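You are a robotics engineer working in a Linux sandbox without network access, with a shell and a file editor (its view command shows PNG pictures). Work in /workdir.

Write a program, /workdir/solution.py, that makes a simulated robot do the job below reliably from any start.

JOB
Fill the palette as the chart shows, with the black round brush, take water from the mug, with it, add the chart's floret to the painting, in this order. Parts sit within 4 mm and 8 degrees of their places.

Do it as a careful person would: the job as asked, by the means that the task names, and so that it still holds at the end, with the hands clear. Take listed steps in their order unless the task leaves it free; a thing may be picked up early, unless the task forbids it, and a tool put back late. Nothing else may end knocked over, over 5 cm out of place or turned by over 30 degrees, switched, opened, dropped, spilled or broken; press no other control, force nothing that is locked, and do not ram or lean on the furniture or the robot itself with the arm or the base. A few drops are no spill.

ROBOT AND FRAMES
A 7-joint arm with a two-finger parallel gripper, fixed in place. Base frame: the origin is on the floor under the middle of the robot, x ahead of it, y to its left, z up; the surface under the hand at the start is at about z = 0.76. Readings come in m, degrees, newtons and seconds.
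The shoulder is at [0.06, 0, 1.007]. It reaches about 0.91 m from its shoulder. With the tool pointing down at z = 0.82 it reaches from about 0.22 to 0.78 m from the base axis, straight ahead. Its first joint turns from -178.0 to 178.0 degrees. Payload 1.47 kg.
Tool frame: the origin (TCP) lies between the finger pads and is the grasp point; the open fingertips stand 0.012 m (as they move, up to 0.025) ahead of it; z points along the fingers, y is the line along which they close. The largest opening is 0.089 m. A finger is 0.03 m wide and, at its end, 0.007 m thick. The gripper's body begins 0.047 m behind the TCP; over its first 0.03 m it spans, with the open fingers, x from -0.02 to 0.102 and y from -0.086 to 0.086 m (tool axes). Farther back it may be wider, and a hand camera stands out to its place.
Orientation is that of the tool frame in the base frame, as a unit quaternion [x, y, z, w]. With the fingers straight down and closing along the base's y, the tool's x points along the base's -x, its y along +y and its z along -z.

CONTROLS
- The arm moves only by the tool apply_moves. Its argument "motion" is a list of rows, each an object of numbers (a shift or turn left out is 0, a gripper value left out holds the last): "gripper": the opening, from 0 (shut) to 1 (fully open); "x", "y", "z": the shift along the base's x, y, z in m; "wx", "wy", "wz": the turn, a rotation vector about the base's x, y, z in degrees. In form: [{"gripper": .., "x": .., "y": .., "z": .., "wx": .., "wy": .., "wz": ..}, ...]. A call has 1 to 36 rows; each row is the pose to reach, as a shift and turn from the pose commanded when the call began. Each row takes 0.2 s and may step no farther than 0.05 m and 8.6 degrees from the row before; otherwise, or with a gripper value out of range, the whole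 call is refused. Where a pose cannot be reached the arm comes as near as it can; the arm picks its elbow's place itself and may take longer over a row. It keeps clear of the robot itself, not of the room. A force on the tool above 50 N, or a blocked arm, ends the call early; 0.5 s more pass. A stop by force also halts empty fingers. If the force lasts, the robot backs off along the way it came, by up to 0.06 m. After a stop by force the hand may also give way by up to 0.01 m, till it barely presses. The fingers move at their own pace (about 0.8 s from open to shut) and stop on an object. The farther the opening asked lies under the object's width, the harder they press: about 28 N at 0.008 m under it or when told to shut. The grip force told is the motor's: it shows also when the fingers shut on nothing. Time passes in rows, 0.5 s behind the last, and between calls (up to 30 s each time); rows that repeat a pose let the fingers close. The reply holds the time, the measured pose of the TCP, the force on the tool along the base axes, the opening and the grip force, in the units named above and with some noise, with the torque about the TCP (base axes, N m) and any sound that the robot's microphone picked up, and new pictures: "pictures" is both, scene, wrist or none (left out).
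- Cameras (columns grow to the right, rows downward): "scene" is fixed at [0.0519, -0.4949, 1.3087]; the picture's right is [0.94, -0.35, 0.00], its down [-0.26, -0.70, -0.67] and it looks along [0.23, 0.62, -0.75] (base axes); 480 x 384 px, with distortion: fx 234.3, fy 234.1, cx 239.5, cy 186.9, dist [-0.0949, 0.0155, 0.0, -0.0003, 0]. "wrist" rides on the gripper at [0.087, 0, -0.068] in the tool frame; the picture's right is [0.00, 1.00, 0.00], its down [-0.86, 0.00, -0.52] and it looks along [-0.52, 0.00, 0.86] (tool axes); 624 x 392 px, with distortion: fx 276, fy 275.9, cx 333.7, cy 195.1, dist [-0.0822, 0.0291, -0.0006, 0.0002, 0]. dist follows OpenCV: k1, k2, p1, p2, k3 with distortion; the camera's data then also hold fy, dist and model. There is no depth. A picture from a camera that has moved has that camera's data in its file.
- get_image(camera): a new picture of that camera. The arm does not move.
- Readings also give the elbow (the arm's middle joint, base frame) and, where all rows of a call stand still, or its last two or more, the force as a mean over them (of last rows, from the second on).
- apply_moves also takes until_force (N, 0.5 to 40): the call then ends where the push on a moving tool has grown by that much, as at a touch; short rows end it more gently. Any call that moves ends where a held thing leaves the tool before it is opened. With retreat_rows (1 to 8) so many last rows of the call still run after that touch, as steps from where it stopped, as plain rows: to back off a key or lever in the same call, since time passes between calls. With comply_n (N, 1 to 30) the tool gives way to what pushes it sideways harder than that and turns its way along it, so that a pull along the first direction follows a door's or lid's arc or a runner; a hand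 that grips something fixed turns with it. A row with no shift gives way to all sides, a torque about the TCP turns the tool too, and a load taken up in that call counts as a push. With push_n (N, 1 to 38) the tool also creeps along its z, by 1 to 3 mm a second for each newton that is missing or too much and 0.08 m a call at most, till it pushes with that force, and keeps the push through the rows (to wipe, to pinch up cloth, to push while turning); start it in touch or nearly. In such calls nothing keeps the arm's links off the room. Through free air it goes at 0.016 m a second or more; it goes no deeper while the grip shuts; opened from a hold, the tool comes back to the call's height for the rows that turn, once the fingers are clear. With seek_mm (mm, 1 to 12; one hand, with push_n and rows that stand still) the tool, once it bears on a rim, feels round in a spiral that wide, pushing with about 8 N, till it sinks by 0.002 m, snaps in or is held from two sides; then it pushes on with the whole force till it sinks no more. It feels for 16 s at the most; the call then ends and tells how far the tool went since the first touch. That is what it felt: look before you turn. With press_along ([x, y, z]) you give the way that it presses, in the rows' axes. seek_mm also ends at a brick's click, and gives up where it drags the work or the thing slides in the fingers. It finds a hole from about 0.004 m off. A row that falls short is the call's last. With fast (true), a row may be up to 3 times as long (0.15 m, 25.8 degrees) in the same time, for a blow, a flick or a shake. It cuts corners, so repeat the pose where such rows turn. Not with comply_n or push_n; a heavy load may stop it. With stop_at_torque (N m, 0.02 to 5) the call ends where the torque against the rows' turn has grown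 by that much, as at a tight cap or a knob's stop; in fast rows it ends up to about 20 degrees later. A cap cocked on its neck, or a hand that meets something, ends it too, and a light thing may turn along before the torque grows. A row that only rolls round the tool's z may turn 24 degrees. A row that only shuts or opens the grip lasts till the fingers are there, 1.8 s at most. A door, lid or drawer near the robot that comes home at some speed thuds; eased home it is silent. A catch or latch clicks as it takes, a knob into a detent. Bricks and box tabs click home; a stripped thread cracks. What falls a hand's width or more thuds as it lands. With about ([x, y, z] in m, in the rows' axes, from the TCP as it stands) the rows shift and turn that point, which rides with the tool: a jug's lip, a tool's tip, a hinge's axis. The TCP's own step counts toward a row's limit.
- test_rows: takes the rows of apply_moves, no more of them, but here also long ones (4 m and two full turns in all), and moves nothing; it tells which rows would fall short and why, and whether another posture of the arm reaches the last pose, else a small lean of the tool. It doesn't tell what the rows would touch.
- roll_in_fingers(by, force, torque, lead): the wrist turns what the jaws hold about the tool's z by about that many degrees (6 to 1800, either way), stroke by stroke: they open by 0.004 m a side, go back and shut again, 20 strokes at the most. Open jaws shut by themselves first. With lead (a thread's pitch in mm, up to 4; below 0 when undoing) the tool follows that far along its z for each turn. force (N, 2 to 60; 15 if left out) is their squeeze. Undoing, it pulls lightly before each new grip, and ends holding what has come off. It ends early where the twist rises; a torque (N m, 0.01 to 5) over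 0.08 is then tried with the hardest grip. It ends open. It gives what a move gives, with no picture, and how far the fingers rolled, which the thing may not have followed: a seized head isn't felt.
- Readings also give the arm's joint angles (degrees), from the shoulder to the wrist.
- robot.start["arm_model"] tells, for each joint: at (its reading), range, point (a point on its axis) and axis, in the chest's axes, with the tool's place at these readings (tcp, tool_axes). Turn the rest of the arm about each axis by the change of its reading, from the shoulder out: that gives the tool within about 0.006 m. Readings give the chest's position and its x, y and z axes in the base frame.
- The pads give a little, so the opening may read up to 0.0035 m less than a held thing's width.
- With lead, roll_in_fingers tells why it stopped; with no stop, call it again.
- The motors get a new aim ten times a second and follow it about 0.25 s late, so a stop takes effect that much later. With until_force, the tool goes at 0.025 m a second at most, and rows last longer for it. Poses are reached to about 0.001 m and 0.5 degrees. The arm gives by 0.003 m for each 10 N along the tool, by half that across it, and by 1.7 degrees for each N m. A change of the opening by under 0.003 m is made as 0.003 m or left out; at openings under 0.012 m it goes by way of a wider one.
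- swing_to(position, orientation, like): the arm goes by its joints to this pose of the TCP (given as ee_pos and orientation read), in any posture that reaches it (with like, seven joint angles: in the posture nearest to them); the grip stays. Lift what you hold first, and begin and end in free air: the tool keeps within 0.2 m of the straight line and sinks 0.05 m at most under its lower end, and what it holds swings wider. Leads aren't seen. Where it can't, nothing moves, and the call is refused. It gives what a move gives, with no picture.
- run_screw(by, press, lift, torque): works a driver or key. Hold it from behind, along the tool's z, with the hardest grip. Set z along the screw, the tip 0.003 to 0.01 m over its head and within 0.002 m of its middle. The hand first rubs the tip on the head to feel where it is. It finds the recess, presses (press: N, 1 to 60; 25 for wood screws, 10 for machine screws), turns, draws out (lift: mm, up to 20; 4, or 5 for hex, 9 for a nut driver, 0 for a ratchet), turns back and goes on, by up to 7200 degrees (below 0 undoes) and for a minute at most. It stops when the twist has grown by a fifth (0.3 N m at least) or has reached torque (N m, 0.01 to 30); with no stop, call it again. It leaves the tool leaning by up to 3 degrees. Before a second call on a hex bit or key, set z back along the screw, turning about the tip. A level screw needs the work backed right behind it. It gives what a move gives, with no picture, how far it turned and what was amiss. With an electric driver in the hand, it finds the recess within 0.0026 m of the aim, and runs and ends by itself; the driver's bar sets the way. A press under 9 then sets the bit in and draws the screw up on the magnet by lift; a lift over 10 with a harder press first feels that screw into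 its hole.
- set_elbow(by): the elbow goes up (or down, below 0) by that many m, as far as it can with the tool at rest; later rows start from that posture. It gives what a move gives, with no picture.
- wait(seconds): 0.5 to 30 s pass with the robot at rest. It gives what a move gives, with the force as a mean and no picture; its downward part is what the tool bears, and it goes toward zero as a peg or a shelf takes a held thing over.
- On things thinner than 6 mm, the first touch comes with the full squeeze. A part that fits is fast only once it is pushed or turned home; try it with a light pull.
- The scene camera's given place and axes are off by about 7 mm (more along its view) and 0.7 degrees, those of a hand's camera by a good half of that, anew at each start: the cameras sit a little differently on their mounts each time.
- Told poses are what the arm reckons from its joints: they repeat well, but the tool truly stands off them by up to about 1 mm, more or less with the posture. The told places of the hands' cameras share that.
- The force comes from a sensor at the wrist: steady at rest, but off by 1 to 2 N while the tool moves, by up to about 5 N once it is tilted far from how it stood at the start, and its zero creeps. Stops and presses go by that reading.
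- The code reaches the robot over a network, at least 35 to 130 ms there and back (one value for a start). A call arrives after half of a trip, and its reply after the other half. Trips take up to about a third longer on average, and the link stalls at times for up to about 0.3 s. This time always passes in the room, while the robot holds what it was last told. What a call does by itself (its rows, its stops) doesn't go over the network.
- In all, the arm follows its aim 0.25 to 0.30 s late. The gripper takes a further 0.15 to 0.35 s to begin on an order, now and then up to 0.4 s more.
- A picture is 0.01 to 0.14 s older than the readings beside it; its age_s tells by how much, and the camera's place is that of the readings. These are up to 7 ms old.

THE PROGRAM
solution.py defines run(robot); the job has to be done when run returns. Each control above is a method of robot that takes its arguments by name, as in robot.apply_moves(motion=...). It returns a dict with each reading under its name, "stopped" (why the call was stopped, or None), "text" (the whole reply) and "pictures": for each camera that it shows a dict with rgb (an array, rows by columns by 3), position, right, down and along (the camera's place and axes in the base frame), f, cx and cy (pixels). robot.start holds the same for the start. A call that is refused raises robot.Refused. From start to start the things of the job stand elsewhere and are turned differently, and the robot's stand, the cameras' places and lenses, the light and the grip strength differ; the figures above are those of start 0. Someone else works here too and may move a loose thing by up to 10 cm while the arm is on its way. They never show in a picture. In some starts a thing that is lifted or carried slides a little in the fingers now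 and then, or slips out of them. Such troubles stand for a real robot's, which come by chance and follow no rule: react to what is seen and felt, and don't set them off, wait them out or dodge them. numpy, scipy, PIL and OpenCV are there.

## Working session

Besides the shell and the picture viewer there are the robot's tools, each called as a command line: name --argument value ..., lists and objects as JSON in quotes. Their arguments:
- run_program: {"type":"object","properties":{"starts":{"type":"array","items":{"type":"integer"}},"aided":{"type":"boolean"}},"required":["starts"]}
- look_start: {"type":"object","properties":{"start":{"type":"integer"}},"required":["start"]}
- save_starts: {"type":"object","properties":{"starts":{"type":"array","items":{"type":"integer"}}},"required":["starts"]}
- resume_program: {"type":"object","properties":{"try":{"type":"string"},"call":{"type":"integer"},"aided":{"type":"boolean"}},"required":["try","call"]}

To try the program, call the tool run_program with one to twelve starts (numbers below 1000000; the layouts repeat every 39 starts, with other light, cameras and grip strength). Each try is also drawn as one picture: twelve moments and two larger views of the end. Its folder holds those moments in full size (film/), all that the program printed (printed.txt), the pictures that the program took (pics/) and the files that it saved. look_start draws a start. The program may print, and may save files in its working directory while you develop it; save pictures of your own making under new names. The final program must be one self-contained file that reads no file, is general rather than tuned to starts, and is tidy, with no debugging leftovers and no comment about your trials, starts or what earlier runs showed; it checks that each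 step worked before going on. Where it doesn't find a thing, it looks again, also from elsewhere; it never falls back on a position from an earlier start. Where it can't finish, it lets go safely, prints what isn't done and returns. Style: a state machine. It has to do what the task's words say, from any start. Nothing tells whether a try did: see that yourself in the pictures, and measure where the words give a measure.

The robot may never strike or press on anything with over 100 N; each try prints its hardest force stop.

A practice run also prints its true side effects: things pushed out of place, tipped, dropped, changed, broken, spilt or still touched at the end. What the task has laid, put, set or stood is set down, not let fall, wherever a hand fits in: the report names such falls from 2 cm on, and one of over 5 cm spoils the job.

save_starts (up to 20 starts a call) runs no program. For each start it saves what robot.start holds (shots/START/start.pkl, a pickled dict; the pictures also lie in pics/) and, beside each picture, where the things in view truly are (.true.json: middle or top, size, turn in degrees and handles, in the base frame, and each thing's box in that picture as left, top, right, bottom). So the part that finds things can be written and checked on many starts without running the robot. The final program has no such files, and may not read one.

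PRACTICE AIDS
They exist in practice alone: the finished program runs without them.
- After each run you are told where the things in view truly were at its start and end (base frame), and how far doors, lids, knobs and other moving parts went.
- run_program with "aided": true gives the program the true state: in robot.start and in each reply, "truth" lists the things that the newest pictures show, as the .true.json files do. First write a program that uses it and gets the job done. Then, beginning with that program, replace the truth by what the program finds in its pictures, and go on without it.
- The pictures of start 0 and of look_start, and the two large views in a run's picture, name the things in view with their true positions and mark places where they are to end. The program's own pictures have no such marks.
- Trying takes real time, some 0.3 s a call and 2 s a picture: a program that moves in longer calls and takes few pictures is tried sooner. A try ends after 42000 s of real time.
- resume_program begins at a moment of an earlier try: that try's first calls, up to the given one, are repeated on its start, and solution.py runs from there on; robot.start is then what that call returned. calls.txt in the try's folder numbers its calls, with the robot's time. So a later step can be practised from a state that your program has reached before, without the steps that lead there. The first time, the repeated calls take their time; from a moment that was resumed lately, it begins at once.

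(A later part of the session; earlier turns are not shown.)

```bash
cd /workdir && wc -l src/* && cat src/70_arm.py src/80_job.py
```

```text
  208 src/10_base.py
  182 src/20_palette.py
  114 src/30_pans.py
   63 src/40_chart.py
   26 src/45_mug.py
  104 src/50_brush.py
   55 src/60_sheet.py
  128 src/70_arm.py
  508 src/80_job.py
 1388 total
# ---------------------------------------------------------------- the arm

WRIST_BEHIND_TCP = 0.243
WRIST_REACH = 0.705
HOME = np.array([0.46, 0.0, 1.0])
ELBOW_UP = [0.0, 0.0, 0.0, 100.0, 0.0, 80.0, 0.0]
FINGER_HALF_WIDTH = 0.015


class Trouble(Exception):
    """A step did not work out."""


def reachable(tcp, axes):
    return np.linalg.norm(tcp - WRIST_BEHIND_TCP * axes[:, 2] - SHOULDER) < WRIST_REACH


def finger_drop(axes, opening):
    """How far the fingers' lowest corner lies under the TCP."""
    return FINGER_HALF_WIDTH * abs(axes[2, 0]) - finger_reach(opening) * axes[2, 2]


class Arm:
    """Moves in the base frame. `point` is the point of the tool frame that a move steers."""

    def __init__(self, robot):
        self.robot = robot
        self.mount = np.zeros(6)
        self.point = np.zeros(3)
        self._note(robot.start)

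    def _note(self, reply):
        self.reply = reply
        self.tcp = np.array(reply["ee_pos"], float)
        self.axes = Rotation.from_quat(reply["orientation"]).as_matrix()
        self.opening = float(reply["opening"])

    @property
    def place(self):
        return self.tcp + self.axes @ self.point

    @property
    def holds(self):
        return self.opening > 0.004 and self.reply["grip_force"] > 5

    def _run(self, poses, opening=None, **options):
        """Goes through TCP poses, one a row; tells whether something stopped the arm."""
        for first in range(0, len(poses), 36):
            rows = []
            for tcp, axes in poses[first:first + 36]:
                turn = Rotation.from_matrix(axes @ self.axes.T).as_rotvec(degrees=True)
                row = dict(zip(("x", "y", "z", "wx", "wy", "wz"), map(float, [*tcp - self.tcp, *turn])))
                if opening is not None:
                    row["gripper"] = opening / FULL_OPENING
                rows.append(row)
            self._note(self.robot.apply_moves(motion=rows, **options))
            if self.reply["stopped"]:
                return True
        return False

    def _path(self, stops, pace):
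        """Evenly paced poses through (place, axes) stops; axes of None stay as they were."""
        poses, place, axes = [], self.place, self.axes
        for goal, goal_axes in stops:
            goal_axes = axes if goal_axes is None else goal_axes
            turn = Rotation.from_matrix(goal_axes @ axes.T).as_rotvec()
            way, angle = np.linalg.norm(goal - place), np.linalg.norm(turn)
            count = int(max(way / pace, (way + angle * np.linalg.norm(self.point)) / 0.045,
                            np.degrees(angle) / 8)) + 1
            for share in np.arange(1, count + 1) / count:
                between = Rotation.from_rotvec(share * turn).as_matrix() @ axes
                poses.append((place + share * (goal - place) - between @ self.point, between))
            place, axes = goal, goal_axes
        return poses

    def move(self, *stops, pace=0.04, opening=None, look=False):
        """Goes through the stops and comes to rest; with `look`, gives the view from there."""
        poses = self._path(stops, pace) or [(self.tcp, self.axes)]
        if self._run(poses + poses[-1:], opening, pictures="wrist" if look else "none"):
            raise Trouble(f"a move was stopped ({self.reply['stopped']})")
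        return View(self.reply, self.mount) if look else None

    def feel(self, goal, force=3.0, pace=0.0012):
        """Creeps toward `goal`; tells whether the tool met something on the way."""
        return self._run(self._path([(goal, None)], pace), until_force=force)

    def touch(self, goal, depth, force=3.0):
        """Feels down through `goal`, `depth` past it at most; tells how far over it the tool stands."""
        self.feel(goal - depth * UP, force)
        return self.place[2] - goal[2]

    def rise(self, z):
        """The stop straight over the tool at the height `z`, if it is still below that."""
        return at_height(self.place, max(z, self.place[2])), None

    def set_opening(self, opening, lift=0.0):
        """Moves the fingers, after a lift that keeps them from dragging what they stand on."""
        if lift:
            self.move((self.place + lift * UP, None))
        self._run([(self.tcp, self.axes)] * 4, opening)

    def face_forward(self):
        """Unwinds the wrist till the camera is on the far side of the fingers."""
        heading = bearing(self.axes[:, 0])
        unwound = self.reply["joint angles"][6] - bearing(self.tcp)
        turn = unwound - wrap(heading + unwound)
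        for share in (0.5, 1.0):
            self.move(self.rise(HOME[2]), (HOME, tool_axes(heading + share * turn, 0)))
        self.raise_elbow()

    def raise_elbow(self):
        """Takes, in free air, the posture in which all joints are far from their ends."""
        if abs(self.reply["joint angles"][2]) > 20:
            with suppress(self.robot.Refused):
                self._note(self.robot.swing_to(position=self.tcp.tolist(), like=ELBOW_UP,
                                               orientation=self.reply["orientation"]))

    def look_at(self, target, distance, heading=0.0, lean=LOOK_DOWN):
        """The view of `target` from that far, or from as near to that as the arm reaches."""
        axes = tool_axes(heading, lean)
        sight = tool_axes(heading, lean - LOOK_DOWN)[:, 2]
        tcp = target - distance * sight - axes @ CAMERA_IN_TOOL
        while not reachable(tcp, axes):
            tcp = tcp - 0.005 * toward(bearing(tcp - SHOULDER))
        goal = tcp + axes @ self.point
        return self.move(self.rise(goal[2]), (goal, axes), look=True)


# ---------------------------------------------------------------- the job

PAN_LEAN = 20.0  # keeps the hand's body over the mug's rim, and the held pan in full view
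PAN_OPENING = 0.027
PAN_SQUEEZE = 0.013
PAN_GRIP_DEPTH = 0.0065  # of the fingers' lowest corner under the paint's face
PAN_GRIP_BACK = 0.008  # of that corner behind the pan's middle
FINGER_CORNER = np.array([-FINGER_HALF_WIDTH, 0.0, 0.025])
RESCUE_GRIPS = ((0, 0.008, 0.027), (90, 0.010, 0.038), (-90, 0.010, 0.038), (0, -0.004, 0.024),
                (0, 0.018, 0.024))  # the turn from the pan's length, the corner's place, the opening
SEATED_FACE = FLOOR_HEIGHT + PAN_HEIGHT - DIVIDER_HEIGHT  # a seated pan's paint over the dividers
CARRY = 0.027  # a carried pan's paint over the desk
HOVER = 0.045  # of the fingers over the desk, between pans
OVER_ALL = 0.14  # a height over the desk that clears the mug and the glass
BRUSH_LEAN = 55.0  # so that the brush slants down like a pen once the tool is upright
BRUSH_OPENING = 0.022
BRUSH_GRIP = np.array([-0.0075, 0.0, 0.016])  # where the brush's axis crosses the pads
GRIP_TO_BUTT = 0.064
TUFT_SHIFT = 1400.0  # pixels by which the tuft's point moves for each metre that it is pressed
GAUGE_STEP = 0.0006
GAUGE_END = 3.0
PRESS = 0.0016  # how far the tuft is pressed onto the paper


class State(Enum):
    FIND_PALETTE = auto()
    MEASURE_CAMERA = auto()
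    READ_CHART = auto()
    FIND_PANS = auto()
    GRIP_PAN = auto()
    SEAT_PAN = auto()
    RESCUE_PAN = auto()
    SET_PAN_DOWN = auto()
    FEEL_PAPER = auto()
    GRIP_BRUSH = auto()
    GAUGE_TUFT = auto()
    WET_BRUSH = auto()
    LOAD_BRUSH = auto()
    PLAN_FLORET = auto()
    PAINT_FLORET = auto()
    PUT_BRUSH_BACK = auto()
    RETREAT = auto()
    DONE = auto()


class Job:
    """Each state is the method of its name; it gives the next state or raises Trouble."""

    def __init__(self, robot):
        self.arm = Arm(robot)
        self.palette = None
        self.desk_z = DESK_Z
        self.tones = None
        self.violet = None
        self.loose = {}
        self.slot = None
        self.doubted = set()
        self.rescues = 0
        self.spare = None
        self.sheet = None
        self.spot = None
        self.brush_rest = None
        self.tuft_pixel = None
        self.mug = None
        self.foot = None
        self.strokes = list(FAN)

    def find_palette(self):
        arm = self.arm
        arm.face_forward()
        arm.set_opening(PAN_SQUEEZE)
        for x, y in ((0.5, 0.04), (0.55, 0.25), (0.55, -0.2), (0.7, 0.0), (0.38, 0.0)):
            self.palette = find_palette(arm.look_at(np.array([x, y, DESK_Z]), 0.35))
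            if self.palette:
                return State.MEASURE_CAMERA
        raise Trouble("the palette is not to be seen")

    def measure_camera(self):
        arm = self.arm
        views, palettes = [], []
        for turn, lean in ((0, 40), (-65, 0), (65, 0), (0, PAN_LEAN)):
            views.append(arm.look_at(self.palette.centre, 0.19, self.palette.yaw + turn, lean))
            palettes.append(find_palette(views[-1], self.palette))
            if palettes[-1] is None:
                raise Trouble("the palette is not where it was")
        mount, palette, play = measure_mount(views, palettes)
        if play > 0.0025:
            raise Trouble("the views of the palette disagree")
        arm.mount, arm.point = mount, FINGER_CORNER
        rail = palette.place([-0.0023, 0.0, 0.0])
        arm.move((rail + 0.007 * UP, tool_axes(palette.yaw, PAN_LEAN)))
        if not arm.feel(rail - 0.006 * UP):
            raise Trouble("the palette is not to be felt")
        self.palette = Palette(at_height(palette.centre, arm.place[2]), palette.yaw)
        self.desk_z = self.palette.desk_z
        LOG('cal', mount * 1e3, palette, play, arm.place[2])
        arm.mount[:3] += (arm.place[2] - palette.centre[2]) * views[-1].told_axes[2]
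        for view in views:
            view.remount(arm.mount)
        LOG('fing', np.array([view.finger_offset() for view in views]) * 1e3)
        arm.mount[0] -= np.median([view.finger_offset() for view in views])
        return State.READ_CHART

    def read_chart(self):
        for turn, distance in ((-8, 0.36), (-30, 0.36), (20, 0.36), (-8, 0.44)):
            heading = self.palette.yaw + turn
            target = self.palette.centre + 0.36 * toward(heading) + 0.06 * UP
            swatches = read_chart(self.arm.look_at(target, distance, heading, 80))
            if swatches:
                self.tones, self.violet = swatches[0], violet_swatch(swatches[1])
                return State.FIND_PANS
        raise Trouble("the chart is not to be read")

    def locate_palette(self, view):
        """Updates the palette's pose from a view; tells whether it still was about in its place."""
        palette = stayed = find_palette(view, self.palette)
        if palette is None:
            palette = self.search(find_palette, self.around(self.palette.place([-0.08, 0, 0])), 0.35)
        if palette is None:
            raise Trouble("the palette is not to be seen")
        self.palette = Palette(at_height(palette.centre, self.palette.centre[2]), palette.yaw)
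        return stayed is not None

    def seated(self, slot, pan):
        return (apart(pan.centre, self.palette.slot(slot)) < 0.0035
                and abs(wrap(pan.yaw - self.palette.yaw, 180)) < 7)

    def find_pans(self):
        """Takes stock of all twelve pans, in the palette or out of it."""
        arm, sightings = self.arm, []
        spots = ((-0.06, 0), (-0.07, 0.17), (-0.05, -0.17), (-0.17, -0.12), (-0.17, 0.12),
                 (0.05, 0.25), (0.05, -0.2))
        for count, (x, y) in enumerate(spots, start=1):
            view = arm.look_at(self.palette.place([x, y, 0]), 0.28)
            if count == 1:
                self.locate_palette(view)
                arm.raise_elbow()
            if count == 2:
                plan = Plan(view, self.palette.place([-0.1, 0, -DIVIDER_HEIGHT]), (0.06, 0.12), 0.002)
                points, room = plan.bare_spots(~self.palette.covers(plan.points))
                self.spare = points[room.argmax()]
            for pan in find_pans(view, at_height(view.eye, self.desk_z + PAN_HEIGHT), (0.22, 0.3)):
                same = [seen for seen in sightings if apart(seen[0].centre, pan.centre) < 0.013]
                if same:
                    same[0].append(pan)
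                else:
                    sightings.append([pan])
            colours = [np.mean([pan.colour for pan in seen], axis=0) for seen in sightings]
            pans = {slot: sightings[index][0] for slot, index in pair_colours(self.tones, colours).items()}
            self.loose = {slot: pan for slot, pan in pans.items()
                          if slot in self.doubted or not self.seated(slot, pan)}
            LOG('pans', count, len(sightings), len(pans), list(self.loose))
            if len(pans) == len(self.tones) and not self.loose:
                return State.FEEL_PAPER
            if len(pans) == len(self.tones) and count >= 3:
                return self.next_pan()
        raise Trouble("some pans are not to be seen")

    def next_pan(self):
        if not self.loose:
            return State.FIND_PANS
        astray = [slot for slot, pan in self.loose.items()
                  if slot in self.doubted or self.palette.covers(pan.centre, 0.01)]
        self.slot = min(astray or self.loose)
        return State.RESCUE_PAN if astray else State.GRIP_PAN

    def aim_at_pan(self, heading, back=PAN_GRIP_BACK):
        """The tool's axes for a grip on a pan; moves then steer the middle of that pan's face."""
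        axes = tool_axes(heading, PAN_LEAN)
        self.arm.point = FINGER_CORNER + (back * toward(heading) + PAN_GRIP_DEPTH * UP) @ axes
        return axes

    def grip_pan(self):
        arm, pan = self.arm, self.loose.pop(self.slot)
        axes = self.aim_at_pan(pan.yaw)
        hover = at_height(pan.centre, self.desk_z + HOVER)
        view = arm.move(arm.rise(hover[2]), (hover, axes), opening=PAN_OPENING, look=True)
        pan = fit_pan(view, pan.centre, pan.yaw)
        self.doubted.add(self.slot)
        if pan is None:
            raise Trouble("the pan is not where it was")
        arm.move((pan.centre + 0.010 * UP, self.aim_at_pan(pan.yaw)))
        early = arm.touch(pan.centre, 0.006)
        LOG('touch', self.slot, early * 1e3)
        if early > 0:
            raise Trouble("the fingers do not get down beside the pan")
        arm.set_opening(PAN_SQUEEZE, lift=PAN_HEIGHT - PAN_GRIP_DEPTH)
        if not arm.holds or arm.opening > 0.022:
            raise Trouble("the fingers missed the pan")
        return State.SEAT_PAN

    def seat_pan(self):
        """Lets go only when the fingers reach the dividers, for then the pan is between them."""
        arm = self.arm
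        for nudge in ((0, 0), (0, 0), (0, 0.001), (0, -0.001), (0.0012, 0), (-0.0012, 0)):
            seat = self.palette.slot(self.slot) + PAN_GRIP_DEPTH * UP
            over = at_height(seat, self.desk_z + CARRY)
            view = arm.move(arm.rise(over[2]), (over, self.aim_at_pan(self.palette.yaw)),
< truncated lines 338-340 >
...de is None else slide * 1e3)
            if not arm.holds or slide is None:
                raise Trouble("the pan slipped in the fingers")
            if not self.locate_palette(view):
                continue
            shift = spin(self.palette.yaw) @ [nudge[0] - slide.mean(), nudge[1], PAN_GRIP_DEPTH]
            seat = self.palette.slot(self.slot) + shift
            arm.move((seat + 0.006 * UP, self.aim_at_pan(self.palette.yaw)))
            early = arm.touch(seat, 0.003)
            LOG('seat', (arm.place - seat) * 1e3)
            if early < 0.0012:
                break
        else:
            raise Trouble("the pan does not go into its slot")
        arm.set_opening(PAN_OPENING, lift=0.0005)
        view = arm.move(arm.rise(self.desk_z + HOVER), look=True)
        self.locate_palette(view)
        face = self.palette.slot(self.slot) + SEATED_FACE * UP
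        pan = fit_pan(view, face, self.palette.yaw)
        LOG('seated', pan and (pan.centre - face) @ spin(self.palette.yaw) * 1e3, self.palette.centre * 1e3)
        if pan is None or not self.seated(self.slot, pan):
            raise Trouble("the pan does not sit in its slot")
        self.doubted.discard(self.slot)
        return self.next_pan()

    def rescue_pan(self):
        """Takes up a pan that may lie tilted, on something or hemmed in, by any grip that holds."""
        arm, last = self.arm, self.loose.pop(self.slot)
        arm.point = FINGER_CORNER
        view = arm.look_at(last.centre, 0.19)
        pans = find_pans(view, last.centre + 0.004 * UP, 0.04, slack=0.003)
        match = pair_colours([self.tones[self.slot]], [pan.colour for pan in pans])
        LOG('rescue', self.slot, match and pans[match[0]])
        if not match:
            raise Trouble("the pan is not where it was")
        pan = pans[match[0]]
        hover = at_height(pan.centre, self.desk_z + 0.034)
        if self.seated(self.slot, pan):
            face = self.palette.slot(self.slot) + SEATED_FACE * UP
            arm.move((hover, tool_axes(pan.yaw, PAN_LEAN)), (face + 0.008 * UP, None), opening=0.008)
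            early = arm.touch(face, 0.003)
            LOG('top', early * 1e3)
            if early < 0.0015:
                self.doubted.discard(self.slot)
                return self.next_pan()
        for _ in RESCUE_GRIPS:
            turn, back, opening = RESCUE_GRIPS[self.rescues % len(RESCUE_GRIPS)]
            self.rescues += 1
            heading = wrap(pan.yaw + turn) if abs(pan.yaw + turn) < 120 else wrap(pan.yaw + turn, 180)
            axes = self.aim_at_pan(heading, back)
            arm.move(arm.rise(hover[2]), (hover, axes), opening=opening)
            arm.touch(at_height(hover, self.desk_z), 0.0)
            arm.set_opening(PAN_SQUEEZE, lift=0.0007 + finger_reach(0.02) - finger_reach(opening))
            LOG('  grip', turn, back, (arm.place[2] - self.desk_z - PAN_GRIP_DEPTH) * 1e3, arm.opening)
            if arm.holds:
                return State.SET_PAN_DOWN
        raise Trouble("the pan is not to be gripped")

    def set_pan_down(self):
        """Stands the held pan on the bare desk, from where it can be gripped afresh."""
        arm = self.arm
        heading = self.palette.yaw
        if arm.opening > 0.025:
            heading += np.copysign(90, bearing(arm.axes[:, 0]))
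        over = at_height(self.spare, max(arm.place[2] + 0.014, self.desk_z + CARRY))
        arm.move(arm.rise(over[2]), (over, tool_axes(heading, PAN_LEAN)), pace=0.03)
        arm.touch(self.spare, 0.0)
        arm.set_opening(arm.opening + 0.012)
        self.doubted.discard(self.slot)
        self.rescues = 0
        return State.FIND_PANS

    def search(self, finder, spots, distance):
        """The first thing that `finder` finds in the views from over these spots."""
        for spot in spots:
            found = finder(self.arm.look_at(at_height(spot, self.desk_z), distance))
            if found is not None:
                return found
        return None

    def around(self, point):
        return [point + [x, y, 0] for x, y in ((0, 0), (-0.06, 0.1), (-0.06, -0.12), (-0.16, 0),
                                              (0, 0.24), (0, -0.26), (-0.28, 0))]

    def locate_sheet(self):
        """Finds the painting and the roomiest bare spot on it that an upright tool reaches."""
        def finder(view):
            sheet = find_sheet(view, self.desk_z)
            return (sheet, Plan(view, sheet.centre, 0.11, 0.001)) if sheet else None

        found = self.search(finder, self.around(self.palette.place([0.16, -0.07, 0])), 0.32)
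        if found is None:
            raise Trouble("the painting is not to be seen")
        sheet, plan = found
        points, room = plan.bare_spots(sheet.margin(plan.points) > 0)
        too_far = np.maximum(np.linalg.norm((points - SHOULDER)[:, :2], axis=1) - 0.72, 0)
        if self.brush_rest:
            room = np.minimum(room, abs(np.cross(points - self.brush_rest.butt, self.brush_rest.way)[:, 2]))
        best = (room - 0.5 * too_far).argmax()
        LOG('sheet', sheet, points[best] * 1e3, room[best])
        if room[best] < 0.02:
            raise Trouble("the painting has no bare place for the floret")
        return sheet, points[best]

    def feel_paper(self):
        arm = self.arm
        sheet, spot = self.locate_sheet()
        arm.point = FINGER_CORNER
        arm.move((spot + 0.05 * UP, tool_axes(bearing(spot), PAN_LEAN)), (spot + 0.008 * UP, None))
        if not arm.feel(spot - 0.010 * UP, force=2.5) or arm.place[2] > spot[2] + 0.005:
            raise Trouble("the paper is not to be felt")
        LOG('paper', arm.place * 1e3)
        self.sheet = Sheet(at_height(sheet.centre, arm.place[2]), sheet.yaw)
        self.spot = at_height(spot, arm.place[2])
        return State.GRIP_BRUSH

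    def locate_brush(self, near):
        z = self.desk_z + 0.013
        brush = self.search(lambda view: find_brush(view, z), self.around(near), 0.3)
        if brush is None:
            raise Trouble("the black brush is not to be seen")
        heading = wrap(bearing(brush.way), 180)
        views = [self.arm.look_at(brush.middle + spin(heading) @ [-0.052, side, 0], 0.26, heading)
                 for side in (-0.085, 0.085)]
        sightings = [trace_brush(view, brush.middle, heading) for view in views]
        if not all(sightings):
            raise Trouble("the brush is not where it was")
        brush = cross_sightings(views, sightings)
        LOG('brush', brush.butt * 1e3, brush.tip * 1e3)
        return brush

    def grip_brush(self):
        arm = self.arm
        brush = self.locate_brush(self.palette.place([0.1, 0.0, 0]))
        self.brush_rest = self.brush_rest or brush
        grip = brush.butt + GRIP_TO_BUTT * brush.way
        axes = tool_axes(bearing(brush.way), BRUSH_LEAN)
        arm.point = BRUSH_GRIP
        view = arm.move((at_height(grip, arm.place[2]), axes), (grip + 0.035 * UP, None),
                        opening=BRUSH_OPENING, look=True)
        arm.move((grip + 0.012 * UP, axes))
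        if arm.feel(grip):
            arm.move((arm.place + 0.001 * UP, None))
        LOG('gripb', (arm.place - grip) * 1e3)
        if arm.place[2] > grip[2] + 0.010:
            raise Trouble("the fingers do not get down beside the brush")
        arm.set_opening(0.0)
        if not arm.holds:
            raise Trouble("the fingers missed the brush")
        self.grip, self.tip = (np.array([grip, brush.tip]) - arm.tcp) @ arm.axes * [1, 0, 1]
        self.tuft_pixel = None
        arm.move(arm.rise(self.desk_z + 0.06), pace=0.015)
        return State.GAUGE_TUFT

    def carry_tuft(self, goal, axes, height):
        """Takes the brush's point to `goal` by way of that height over the desk, and looks."""
        arm = self.arm
        arm.point = self.tip
        z = max(self.desk_z + height, goal[2], arm.place[2])
        view = arm.move(arm.rise(z), (at_height(goal, z), axes), (goal, None), pace=0.03, look=True)
        if not arm.holds:
            raise Trouble("the brush slipped out of the fingers")
        return view

    def check_tuft(self, view):
        pixel = tuft_pixel(view)
        LOG('tuft', pixel, self.tuft_pixel)
        if pixel is None or np.linalg.norm(pixel - self.tuft_pixel) > 1.8:
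            raise Trouble("the brush slid in the fingers")

    def gauge_tuft(self):
        """Finds the brush's point by lowering it onto the palette's lid till the tuft gives."""
        arm = self.arm
        axes = tool_axes(self.palette.yaw, 0)
        for ground in (self.spot, self.spot + [0.03, 0, 0], self.palette.place([-0.09, 0, 0])):
            view = self.carry_tuft(ground + 0.045 * UP, axes, 0.06)
            pixel = tuft_pixel(view)
            if pixel is not None:
                break
        else:
            raise Trouble("the brush's point is not to be seen")
        self.well = cleanest_well(view, self.palette)
        LOG('gauge', pixel, view.project(arm.place), self.tip * 1e3, self.well * 1e3)
        view = self.carry_tuft(self.well + 0.007 * UP, axes, 0.03)
        free = tuft_pixel(view)
        for height in np.arange(0.004, -0.008, -GAUGE_STEP):
            view = arm.move((self.well + height * UP, axes), look=True)
            pixel = tuft_pixel(view)
            LOG('  g', round((arm.place[2] - self.well[2]) * 1e3, 2), pixel, free)
            if pixel is None or free is None:
                raise Trouble("the brush's point is not to be seen")
            if free[1] - pixel[1] > GAUGE_END:
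                break
        else:
            raise Trouble("the tuft does not touch the lid")
        self.tip = view.to_tool(view.on_level(free, self.well[2] - (free[1] - pixel[1]) / TUFT_SHIFT))
        self.tuft_pixel = free
        LOG('tip', self.tip * 1e3)
        self.check_tuft(arm.move((arm.place + 0.01 * UP, None), look=True))
        return State.WET_BRUSH

    def wet_brush(self):
        arm = self.arm
        near = self.palette.place([0.2, -0.15, 0]) if self.mug is None else self.mug
        arm.move(arm.rise(self.desk_z + OVER_ALL))
        for spots in (self.around(near), None):
            self.mug = self.search(lambda view: find_mug(view, self.desk_z), spots or [self.mug], 0.34)
            if self.mug is None:
                raise Trouble("the mug is not to be seen")
        heading = bearing(self.mug - SHOULDER)
        for lean in range(0, 20, 3):
            axes = tool_axes(heading, lean)
            way = axes @ unit(self.tip - self.grip)
            sunk = MUG_HEIGHT - WATER_HEIGHT + 0.016
            dip = at_height(self.mug - way / way[2] * (sunk / 2 + 0.002), self.desk_z + MUG_HEIGHT - sunk)
            entry = at_height(self.mug, self.desk_z + MUG_HEIGHT + 0.012)
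            if all(reachable(point - axes @ self.tip, axes) for point in (dip, entry)):
                break
        LOG('mug', self.mug * 1e3, lean)
        view = self.carry_tuft(entry, axes, MUG_HEIGHT)
        mug = find_mug(view, self.desk_z)
        LOG('mug2', mug if mug is None else mug * 1e3)
        if mug is None or apart(mug, self.mug) > 0.006:
            raise Trouble("the mug is not where it was")
        met = arm.feel(dip, force=3.0, pace=0.004)
        arm.move()
        arm.move((entry, None), pace=0.01)
        if met:
            raise Trouble("the brush met the mug")
        return State.LOAD_BRUSH

    def load_brush(self):
        arm = self.arm
        axes = tool_axes(self.palette.yaw, 0)
        view = self.carry_tuft(self.well + 0.02 * UP, axes, MUG_HEIGHT + 0.025)
        self.check_tuft(view)
        palette = find_palette(view, self.palette)
        if palette is None:
            raise Trouble("the palette is not where it was")
        face = at_height(palette.slot(self.violet), self.desk_z + FLOOR_HEIGHT + PAN_HEIGHT)
        rub = [(face + spin(palette.yaw) @ [x, 0, z], None)
               for x, z in ((0.007, 0.003), (0.004, -0.002), (-0.007, -0.002), (-0.007, 0.003))]
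        arm.move((face + 0.012 * UP, axes))
        arm.move(*rub * 2, pace=0.003)
        return State.PLAN_FLORET if self.strokes == list(FAN) else State.PAINT_FLORET

    def plan_floret(self):
        sheet, spot = self.locate_sheet()
        self.sheet = Sheet(at_height(sheet.centre, self.sheet.centre[2]), sheet.yaw)
        self.spot = at_height(spot, self.sheet.centre[2])
        self.foot = self.spot - 0.003 * toward(sheet.yaw)
        self.spot = self.foot - 0.012 * toward(sheet.yaw)
        return State.PAINT_FLORET

    def paint_floret(self):
        arm = self.arm
        while self.strokes:
            yaw = self.sheet.yaw + self.strokes[0]
            axes = tool_axes(yaw, 0)
            self.check_tuft(self.carry_tuft(self.spot + 0.008 * UP, axes, 0.017))
            line = [(self.foot + run * toward(yaw) + z * UP, axes) for run, z in (
                (STROKE_LENGTH + 0.003, 0.003), (STROKE_LENGTH - PRESS, -PRESS), (0, -PRESS), (0, 0.004))]
            arm.move(line[0])
            arm.move(*line[1:], pace=0.0012)
            view = self.carry_tuft(self.spot + 0.008 * UP, axes, 0.017)
            length = stroke_length(view, self.foot, yaw)
            LOG('stroke', length, arm.reply['joint angles'])
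            if length < 0.010:
                raise Trouble("a stroke left too short a line")
            self.strokes.pop(0)
        return State.PUT_BRUSH_BACK

    def put_brush_back(self):
        arm, rest = self.arm, self.brush_rest
        way = unit(self.tip - self.grip)
        lean = 90 + rest.slope - np.degrees(np.arctan2(way[0], way[2]))
        axes = tool_axes(bearing(rest.way), lean)
        grip = rest.tip - rest.way * np.linalg.norm(self.tip - self.grip)
        self.check_tuft(self.carry_tuft(self.spot + 0.06 * UP, axes, 0.06))
        arm.point = self.grip
        arm.move((at_height(grip, arm.place[2]), axes), (grip + 0.008 * UP, None), pace=0.02)
        met = arm.feel(grip - 0.002 * UP, force=2.0)
        LOG('down', met, (arm.place - grip) * 1e3, lean)
        arm.set_opening(BRUSH_OPENING)
        arm.move(arm.rise(self.desk_z + 0.06), pace=0.015)
        brush = self.locate_brush(rest.middle - 0.08 * toward(0))
        if apart(brush.middle, rest.middle) > 0.03 or brush.way @ rest.way < 0.94:
            raise Trouble("the brush does not lie in its place")
        return State.RETREAT

    def retreat(self):
        self.arm.move(self.arm.rise(self.desk_z + OVER_ALL))
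        return State.DONE


def run(robot):
    job, state = Job(robot), State.FIND_PALETTE
    troubles = 0
    while state is not State.DONE:
        try:
            state = getattr(job, state.name.lower())()
        except Trouble as trouble:
            print(f"{state.name}: {trouble}"[:90])
            troubles += 1
            if troubles < 12 and State.FIND_PANS.value < state.value < State.FEEL_PAPER.value:
                state = State.SET_PAN_DOWN if job.arm.holds else State.FIND_PANS
            else:
                state = State.RETREAT if state is not State.RETREAT else State.DONE
```

```bash
cd /workdir && cat src/10_base.py src/50_brush.py src/60_sheet.py; cat dev/build.sh
```

```text
"""Fill the palette after the chart, wet the black brush in the mug and paint the floret.

Lengths are in metres and angles in degrees, in the base frame unless a name says otherwise.
All seeing is done with the wrist camera, whose mount is first measured against the palette.
"""
from contextlib import suppress
from dataclasses import dataclass
from enum import Enum, auto

import cv2
import numpy as np
from scipy import ndimage
from scipy.optimize import least_squares, linear_sum_assignment
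from scipy.spatial.transform import Rotation

# The robot and its desk.
DESK_Z = 0.76
SHOULDER = np.array([0.06, 0.0, 1.007])
UP = np.array([0.0, 0.0, 1.0])
FULL_OPENING = 0.089
CAMERA_IN_TOOL = np.array([0.087, 0.0, -0.068])
LOOK_DOWN = 31.0  # the tool's lean at which the wrist camera looks straight down


# ---------------------------------------------------------------- geometry

def unit(vector):
    return vector / np.linalg.norm(vector, axis=-1, keepdims=True)


def wrap(angle, period=360.0):
    return (angle + period / 2) % period - period / 2


def bearing(vector):
    return float(np.degrees(np.arctan2(vector[1], vector[0])))


def toward(angle):
    return np.array([np.cos(np.radians(angle)), np.sin(np.radians(angle)), 0.0])


def spin(angle):
    return np.column_stack([toward(angle), toward(angle + 90), UP])


def at_height(point, z):
    return np.array([point[0], point[1], z])


def apart(a, b):
    """Level distance between two points."""
    return float(np.hypot(a[0] - b[0], a[1] - b[1]))


def tool_axes(heading, lean):
    """The tool with its camera side toward `heading` and its fingers leaning that way."""
    return Rotation.from_euler("ZYX", [heading, -lean, 180], degrees=True).as_matrix()


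def finger_reach(opening):
    """How far the fingertips stand ahead of the TCP."""
    return float(np.interp(opening, [0.0, 0.018, 0.029, 0.040, 0.062, 0.089],
                           [0.024, 0.025, 0.0247, 0.0236, 0.020, 0.012]))


def disc(radius):
    size = 2 * int(round(radius)) + 1
    return cv2.getStructuringElement(cv2.MORPH_ELLIPSE, (size, size))


def blur(image, sigma):
    return cv2.GaussianBlur(image, (0, 0), sigma)


def read_at(image, pixels):
    """Interpolated values of an image at (column, row) places."""
    if image.ndim == 3:
        return np.stack([read_at(image[..., k], pixels) for k in range(3)], axis=-1)
    return ndimage.map_coordinates(image, [pixels[..., 1], pixels[..., 0]], order=1, mode="nearest")


def peaks(profiles, offsets):
    """Where each row of `profiles` is highest, to a fraction of a step, and how high."""
    rows = np.arange(len(profiles))
    best = profiles[:, 1:-1].argmax(axis=1) + 1
    before, top, after = (profiles[rows, best + k] for k in (-1, 0, 1))
    shift = np.clip((after - before) / np.maximum(2 * (2 * top - before - after), 1e-9), -1, 1)
    return offsets[best] + shift * (offsets[1] - offsets[0]), top


# ---------------------------------------------------------------- pictures

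class View:
    """A wrist picture with its camera. `mount` is the shift and turn that the told pose lacks."""

    def __init__(self, reply, mount):
        picture = reply["pictures"]["wrist"]
        self.rgb = np.asarray(picture["rgb"], np.float32)
        self.grey = self.rgb.mean(axis=2)
        self.focal = np.array([picture["f"], picture.get("fy", picture["f"])])
        self.middle = np.array([picture["cx"], picture["cy"]])
        self.dist = np.array(picture.get("dist", np.zeros(5)), float)
        self.told_eye = np.array(picture["position"], float)
        self.told_axes = Rotation.from_matrix(
            np.column_stack([picture["right"], picture["down"], picture["along"]])).as_matrix()
        self.tcp = np.array(reply["ee_pos"], float)
        self.tool = Rotation.from_quat(reply["orientation"]).as_matrix()
        self.opening = reply["opening"]
        self.remount(mount)
        self.clear = self._beside_fingers()

    def remount(self, mount):
        self.eye = self.told_eye + self.told_axes @ mount[:3]
        self.axes = self.told_axes @ Rotation.from_rotvec(mount[3:]).as_matrix()

    def _beside_fingers(self):
        """1 in the pixels that show the room, 0 on the gripper and along the picture's edge."""
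        mask = np.zeros(self.grey.shape, np.float32)
        mask[3:-3, 3:-3] = 1
        tip, inner = finger_reach(self.opening), self.opening / 2 - 0.001
        parts = [(0.016, inner + 0.009, tip - 0.020, tip + 0.001),
                 (0.016, inner + 0.017, tip - 0.065, tip - 0.017),
                 (0.020, inner + 0.028, tip - 0.070, tip - 0.040),
                 (0.020, 0.075, tip - 0.075, tip - 0.058)]
        for side in (-1, 1):
            for half, outer, back, front in parts:
                corners = np.array([[x, side * y, z] for x in (-half, half)
                                    for y in (inner, outer) for z in (back, front)])
                outline = self.project(self.from_tool(corners)).round().astype(np.int32)
                cv2.fillConvexPoly(mask, cv2.convexHull(outline), 0)
        return mask

    def from_tool(self, points):
        return self.tcp + points @ self.tool.T

    def to_tool(self, points):
        return (points - self.tcp) @ self.tool

    def project(self, points):
        local = (points - self.eye) @ self.axes
        depth = np.maximum(local[..., 2], 1e-3)
        x, y = np.clip(local[..., 0] / depth, -3, 3), np.clip(local[..., 1] / depth, -3, 3)
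        k1, k2, p1, p2, k3 = self.dist
        r2 = x * x + y * y
        radial = 1 + r2 * (k1 + r2 * (k2 + r2 * k3))
        bent = np.stack([x * radial + 2 * p1 * x * y + p2 * (r2 + 2 * x * x),
                         y * radial + p1 * (r2 + 2 * y * y) + 2 * p2 * x * y], axis=-1)
        return bent * self.focal + self.middle

    def rays(self, pixels):
        bent = (np.asarray(pixels, float) - self.middle) / self.focal
        flat = cv2.undistortPoints(bent.reshape(-1, 1, 2), np.eye(3), self.dist).reshape(bent.shape)
        return unit(np.concatenate([flat, np.ones_like(flat[..., :1])], axis=-1)) @ self.axes.T

    def on_level(self, pixels, z):
        rays = self.rays(pixels)
        return self.eye + rays * ((z - self.eye[2]) / rays[..., 2:])

    def shows(self, points):
        return read_at(self.clear, self.project(np.atleast_2d(points))) > 0.99

    def colour(self, points):
        return read_at(self.rgb, self.project(points))

    def finger_offset(self):
        """How far along the tool's y the dark fingers show from where they should."""
        offsets = self.opening / 2 + 0.007 + np.arange(-0.004, 0.004, 0.0002)
        edges = []
        for side in (1, -1):
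            points = np.array([[[0.013, side * y, z] for y in offsets]
                               for z in np.linspace(0.012, 0.022, 8)])
            shade = np.log(self.colour(self.from_tool(points)).mean(axis=2) + 10)
            edges.append(np.median(peaks(shade[:, 6:] - shade[:, :-6], offsets[3:-3])[0]))
        return (edges[0] - edges[1]) / 2


class Plan:
    """A view redrawn as a map of the level plane through `centre`; rows run along x."""

    def __init__(self, view, centre, half, step):
        count = np.round(np.broadcast_to(half, 2) / step).astype(int)
        x, y = np.mgrid[-count[0]:count[0] + 1, -count[1]:count[1] + 1] * step
        self.step = step
        self.points = centre + np.stack([x, y, 0 * x], axis=-1)
        pixels = view.project(self.points).astype(np.float32)
        self.rgb = cv2.remap(view.rgb, pixels, None, cv2.INTER_LINEAR, borderMode=cv2.BORDER_REPLICATE)
        self.seen = cv2.remap(view.clear, pixels, None, cv2.INTER_LINEAR) > 0.99
        self.grey = self.rgb.mean(axis=2)

    def white(self):
        """The colour in which the pale desk shows."""
        pale = self.seen & (np.ptp(self.rgb, axis=2) < 0.3 * self.grey)
        if pale.sum() < 20:
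            return np.full(3, 160.0)
        low, high = np.percentile(self.grey[pale], [50, 80])
        return self.rgb[pale & (self.grey >= low) & (self.grey <= high)].mean(axis=0)

    def bare_spots(self, inside):
        """The unmarked points of a region, and how far each is from an edge, a mark or a thing."""
        inside = inside & self.seen
        tone = blur(self.rgb, 1.0)
        tone /= np.median(tone[inside], axis=0)
        bare = inside & (np.ptp(tone, axis=2) < 0.08) & (tone.min(axis=2) > 0.7)
        room = ndimage.distance_transform_edt(np.pad(bare, 1))[1:-1, 1:-1] * self.step
        return self.points[bare], room[bare]


# ---------------------------------------------------------------- the brush

BRUSH_LENGTH = 0.203
BRUSH_RADIUS = 0.0045


@dataclass
class Brush:
    butt: np.ndarray
    tip: np.ndarray

    @property
    def way(self):
        return unit(self.tip - self.butt)

    @property
    def middle(self):
        return (self.butt + self.tip) / 2

    @property
    def slope(self):
        return float(np.degrees(np.arcsin(self.way[2])))


def trace_brush(view, centre, yaw):
    """The black brush, laid level through `centre`, if it lies about along that line."""
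    step = 0.0005
    along, across = np.arange(-0.17, 0.17, step), np.arange(-0.014, 0.0141, step)
    middle = len(along) // 2
    for _ in range(2):
        points = centre + along[:, None, None] * toward(yaw) + across[:, None] * toward(yaw + 90)
        strip = blur(view.colour(points), 1.0)
        value = strip.max(axis=2)
        ground = cv2.morphologyEx(value, cv2.MORPH_CLOSE, np.ones((1, 27), np.uint8))
        dark = (value < 0.62 * ground) & (abs(across) < 0.008)
        runs = ndimage.label(ndimage.binary_closing(dark[:, abs(across) < 0.004].any(axis=1), np.ones(9)))[0]
        rows = np.flatnonzero((runs == runs[middle]) & dark.any(axis=1))
        if runs[middle] == 0 or len(rows) < 200:
            return None
        first, last = across[dark[rows].argmax(axis=1)], -across[dark[rows, ::-1].argmax(axis=1)]
        shift, slant = least_squares(lambda p: p[0] + p[1] * along[rows] - (first + last) / 2,
                                     [0, 0], loss="cauchy", f_scale=0.0005, gtol=None).x
        centre, yaw = centre + shift * toward(yaw + 90), yaw + np.degrees(slant)
    ends = [centre + along[row] * toward(yaw) for row in rows[[0, -1]]]
    handle = np.percentile(strip[rows[100:-100]][:, abs(across) < 0.0021], 40, axis=(0, 1))
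    black = np.ptp(handle) < 0.25 * handle.mean() + 2 and handle.mean() < 0.32 * np.median(view.grey)
    sized = np.median(last - first) > 0.0055 and abs(apart(*ends) - BRUSH_LENGTH) < 0.016
    if not (black and sized and view.shows(np.array(ends)).all()):
        return None
    mass = np.where(dark, 1 - value / (ground + 1), 0).sum(axis=1)[rows]
    return Brush(*ends) if mass[:90].sum() > mass[-90:].sum() else Brush(*ends[::-1])


def find_brush(view, z):
    """The black brush as it would lie at the height `z`, or None."""
    plan = Plan(view, view.on_level(view.middle, z), (0.2, 0.25), 0.002)
    value = np.log(plan.rgb.max(axis=2) + 8)
    thin = cv2.morphologyEx(value, cv2.MORPH_BLACKHAT, disc(4)) * plan.seen
    found = []
    for yaw in np.arange(0, 180, 1.5):
        cells = np.round(35 + np.linspace(-35, 35, 141)[:, None] * toward(yaw)[:2]).astype(int)
        stencil = np.zeros((71, 71), np.float32)
        np.add.at(stencil, tuple(cells.T), 1)
        scores = blur(cv2.filter2D(thin, -1, stencil, borderType=cv2.BORDER_CONSTANT), 1.0)
        for _ in range(2):
            _, score, _, (column, row) = cv2.minMaxLoc(scores)
            found.append((score, plan.points[row, column], yaw))
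            cv2.circle(scores, (column, row), 30, 0, -1)
    traced = (trace_brush(view, centre, yaw)
              for _, centre, yaw in sorted(found, key=lambda entry: -entry[0])[:25])
    return next(filter(None, traced), None)


def cross_sightings(views, brushes):
    """The brush in space, from its level sightings in two views from either side of it."""
    normals = [unit(np.cross(brush.butt - view.eye, brush.tip - view.eye))
               for view, brush in zip(views, brushes)]
    ends = np.zeros((2, 3))
    for one, other in ((0, 1), (1, 0)):
        rays = np.array([brushes[one].butt, brushes[one].tip]) - views[one].eye
        depth = (views[other].eye - views[one].eye) @ normals[other] / (rays @ normals[other])
        ends += (views[one].eye + rays * depth[:, None]) / 2
    return Brush(*ends)


def tuft_pixel(view):
    """Where the point of the held brush shows against a pale ground, or None."""
    rows, across = np.arange(4.0, 215), np.arange(-10, 11)
    line = view.project(view.from_tool(np.linspace([0.12, 0, 0.13], [-0.06, 0, 0.13], 10)))
    columns = np.interp(rows, line[:, 1], line[:, 0])
    strip = read_at(view.rgb[..., :2].mean(axis=2),
                    np.stack(np.broadcast_arrays(columns[:, None] + across, rows[:, None]), axis=-1))
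    ground = ndimage.uniform_filter1d(strip[:, abs(across) > 5].mean(axis=1), 3)
    cover = 1 - strip[:, abs(across) <= 5] / (ground[:, None] + 1e-3)
    width = cover.sum(axis=1)
    for row in range(7, len(rows) - 25):
        if (width[row:row + 25] > 1).all() and abs(width[row - 7:row - 4].mean()) < 0.4:
            area = np.maximum.accumulate(np.cumsum(width[row - 5:row + 25]))
            cone = cover[row:row + 10].sum(axis=0)
            return np.array([columns[row] + cone @ np.arange(-5, 6) / cone.sum(),
                             np.interp(8.0, area, rows[row - 5:row + 25]) - 5.5])
    return None


# ---------------------------------------------------------------- the painting

SHEET_HALF = np.array([0.0875, 0.0595])
SHEET_HEIGHT = 0.009
STROKE_LENGTH = 0.0145
FAN = (42.0, 14.0, -14.0, -42.0)  # the floret's strokes, as turns from the painting's upright


@dataclass
class Sheet:
    centre: np.ndarray
    yaw: float  # the painting's upright, which points away from the painter

    def margin(self, points):
        """How far inside the sheet's edges the points lie."""
        return (SHEET_HALF - abs((points - self.centre) @ spin(self.yaw))[..., :2]).min(axis=-1)


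def violetness(colours, paper):
    share = colours / paper
    return share[..., 2] - share[..., 1]


def find_sheet(view, desk_z):
    """The even rectangle of the painting's size that bears violet marks, or None."""
    step, reach = 0.002, 56
    plan = Plan(view, view.on_level(view.middle, desk_z + SHEET_HEIGHT), (0.26, 0.34), step)
    shade = blur(np.log(plan.grey + 10), 0.8)
    edges = np.where(plan.seen, np.minimum(np.hypot(*np.gradient(shade)), 0.03), 0.015).astype(np.float32)
    grid = np.dstack(np.mgrid[-reach:reach + 1, -reach:reach + 1, :1]) * step
    found = []
    for yaw in np.arange(-90, 90, 2.0):
        margin = Sheet(np.zeros(3), yaw).margin(grid)
        rim, inside = abs(margin) < step, margin > 3 * step
        stencil = (rim / rim.sum() - 1.5 * inside / inside.sum()).astype(np.float32)
        _, score, _, (column, row) = cv2.minMaxLoc(cv2.matchTemplate(edges, stencil, cv2.TM_CCORR))
        found.append((score, Sheet(plan.points[row + reach, column + reach], float(yaw))))
    for score, sheet in sorted(found, key=lambda entry: -entry[0]):
        inside = sheet.margin(plan.points) > 0.006
        marked = (violetness(plan.rgb[inside], np.median(plan.rgb[inside], axis=0)) > 0.1).mean()
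        if score > 0.011 and 0.001 < marked < 0.05 and plan.seen[inside].mean() > 0.9:
            return sheet
    return None


def stroke_length(view, foot, yaw):
    """How far an unbroken violet line runs from `foot` that way."""
    along, across = np.arange(0, 0.025, 0.0005), np.arange(-0.0015, 0.0016, 0.0005)
    paper = np.median(Plan(view, foot, 0.02, 0.001).rgb, axis=(0, 1))
    points = foot + along[:, None, None] * toward(yaw) + across[:, None] * toward(yaw + 90)
    painted = blur(violetness(view.colour(points), paper), 1.0).max(axis=1) > 0.07
    gaps = along[~painted & (along > 0.003)]
    return float(gaps[0] if len(gaps) else along[-1])


#!/bin/sh
# build.sh [dev]: concatenate sources
cd /workdir; cat src/[0-9]*.py > dev/sol.py
if [ -n "$1" ]; then cat dev/sol.py dev/$1.py > solution.py; else cp dev/sol.py solution.py; fi
sed -i "1i def LOG(*a): pass" dev/sol.py
```

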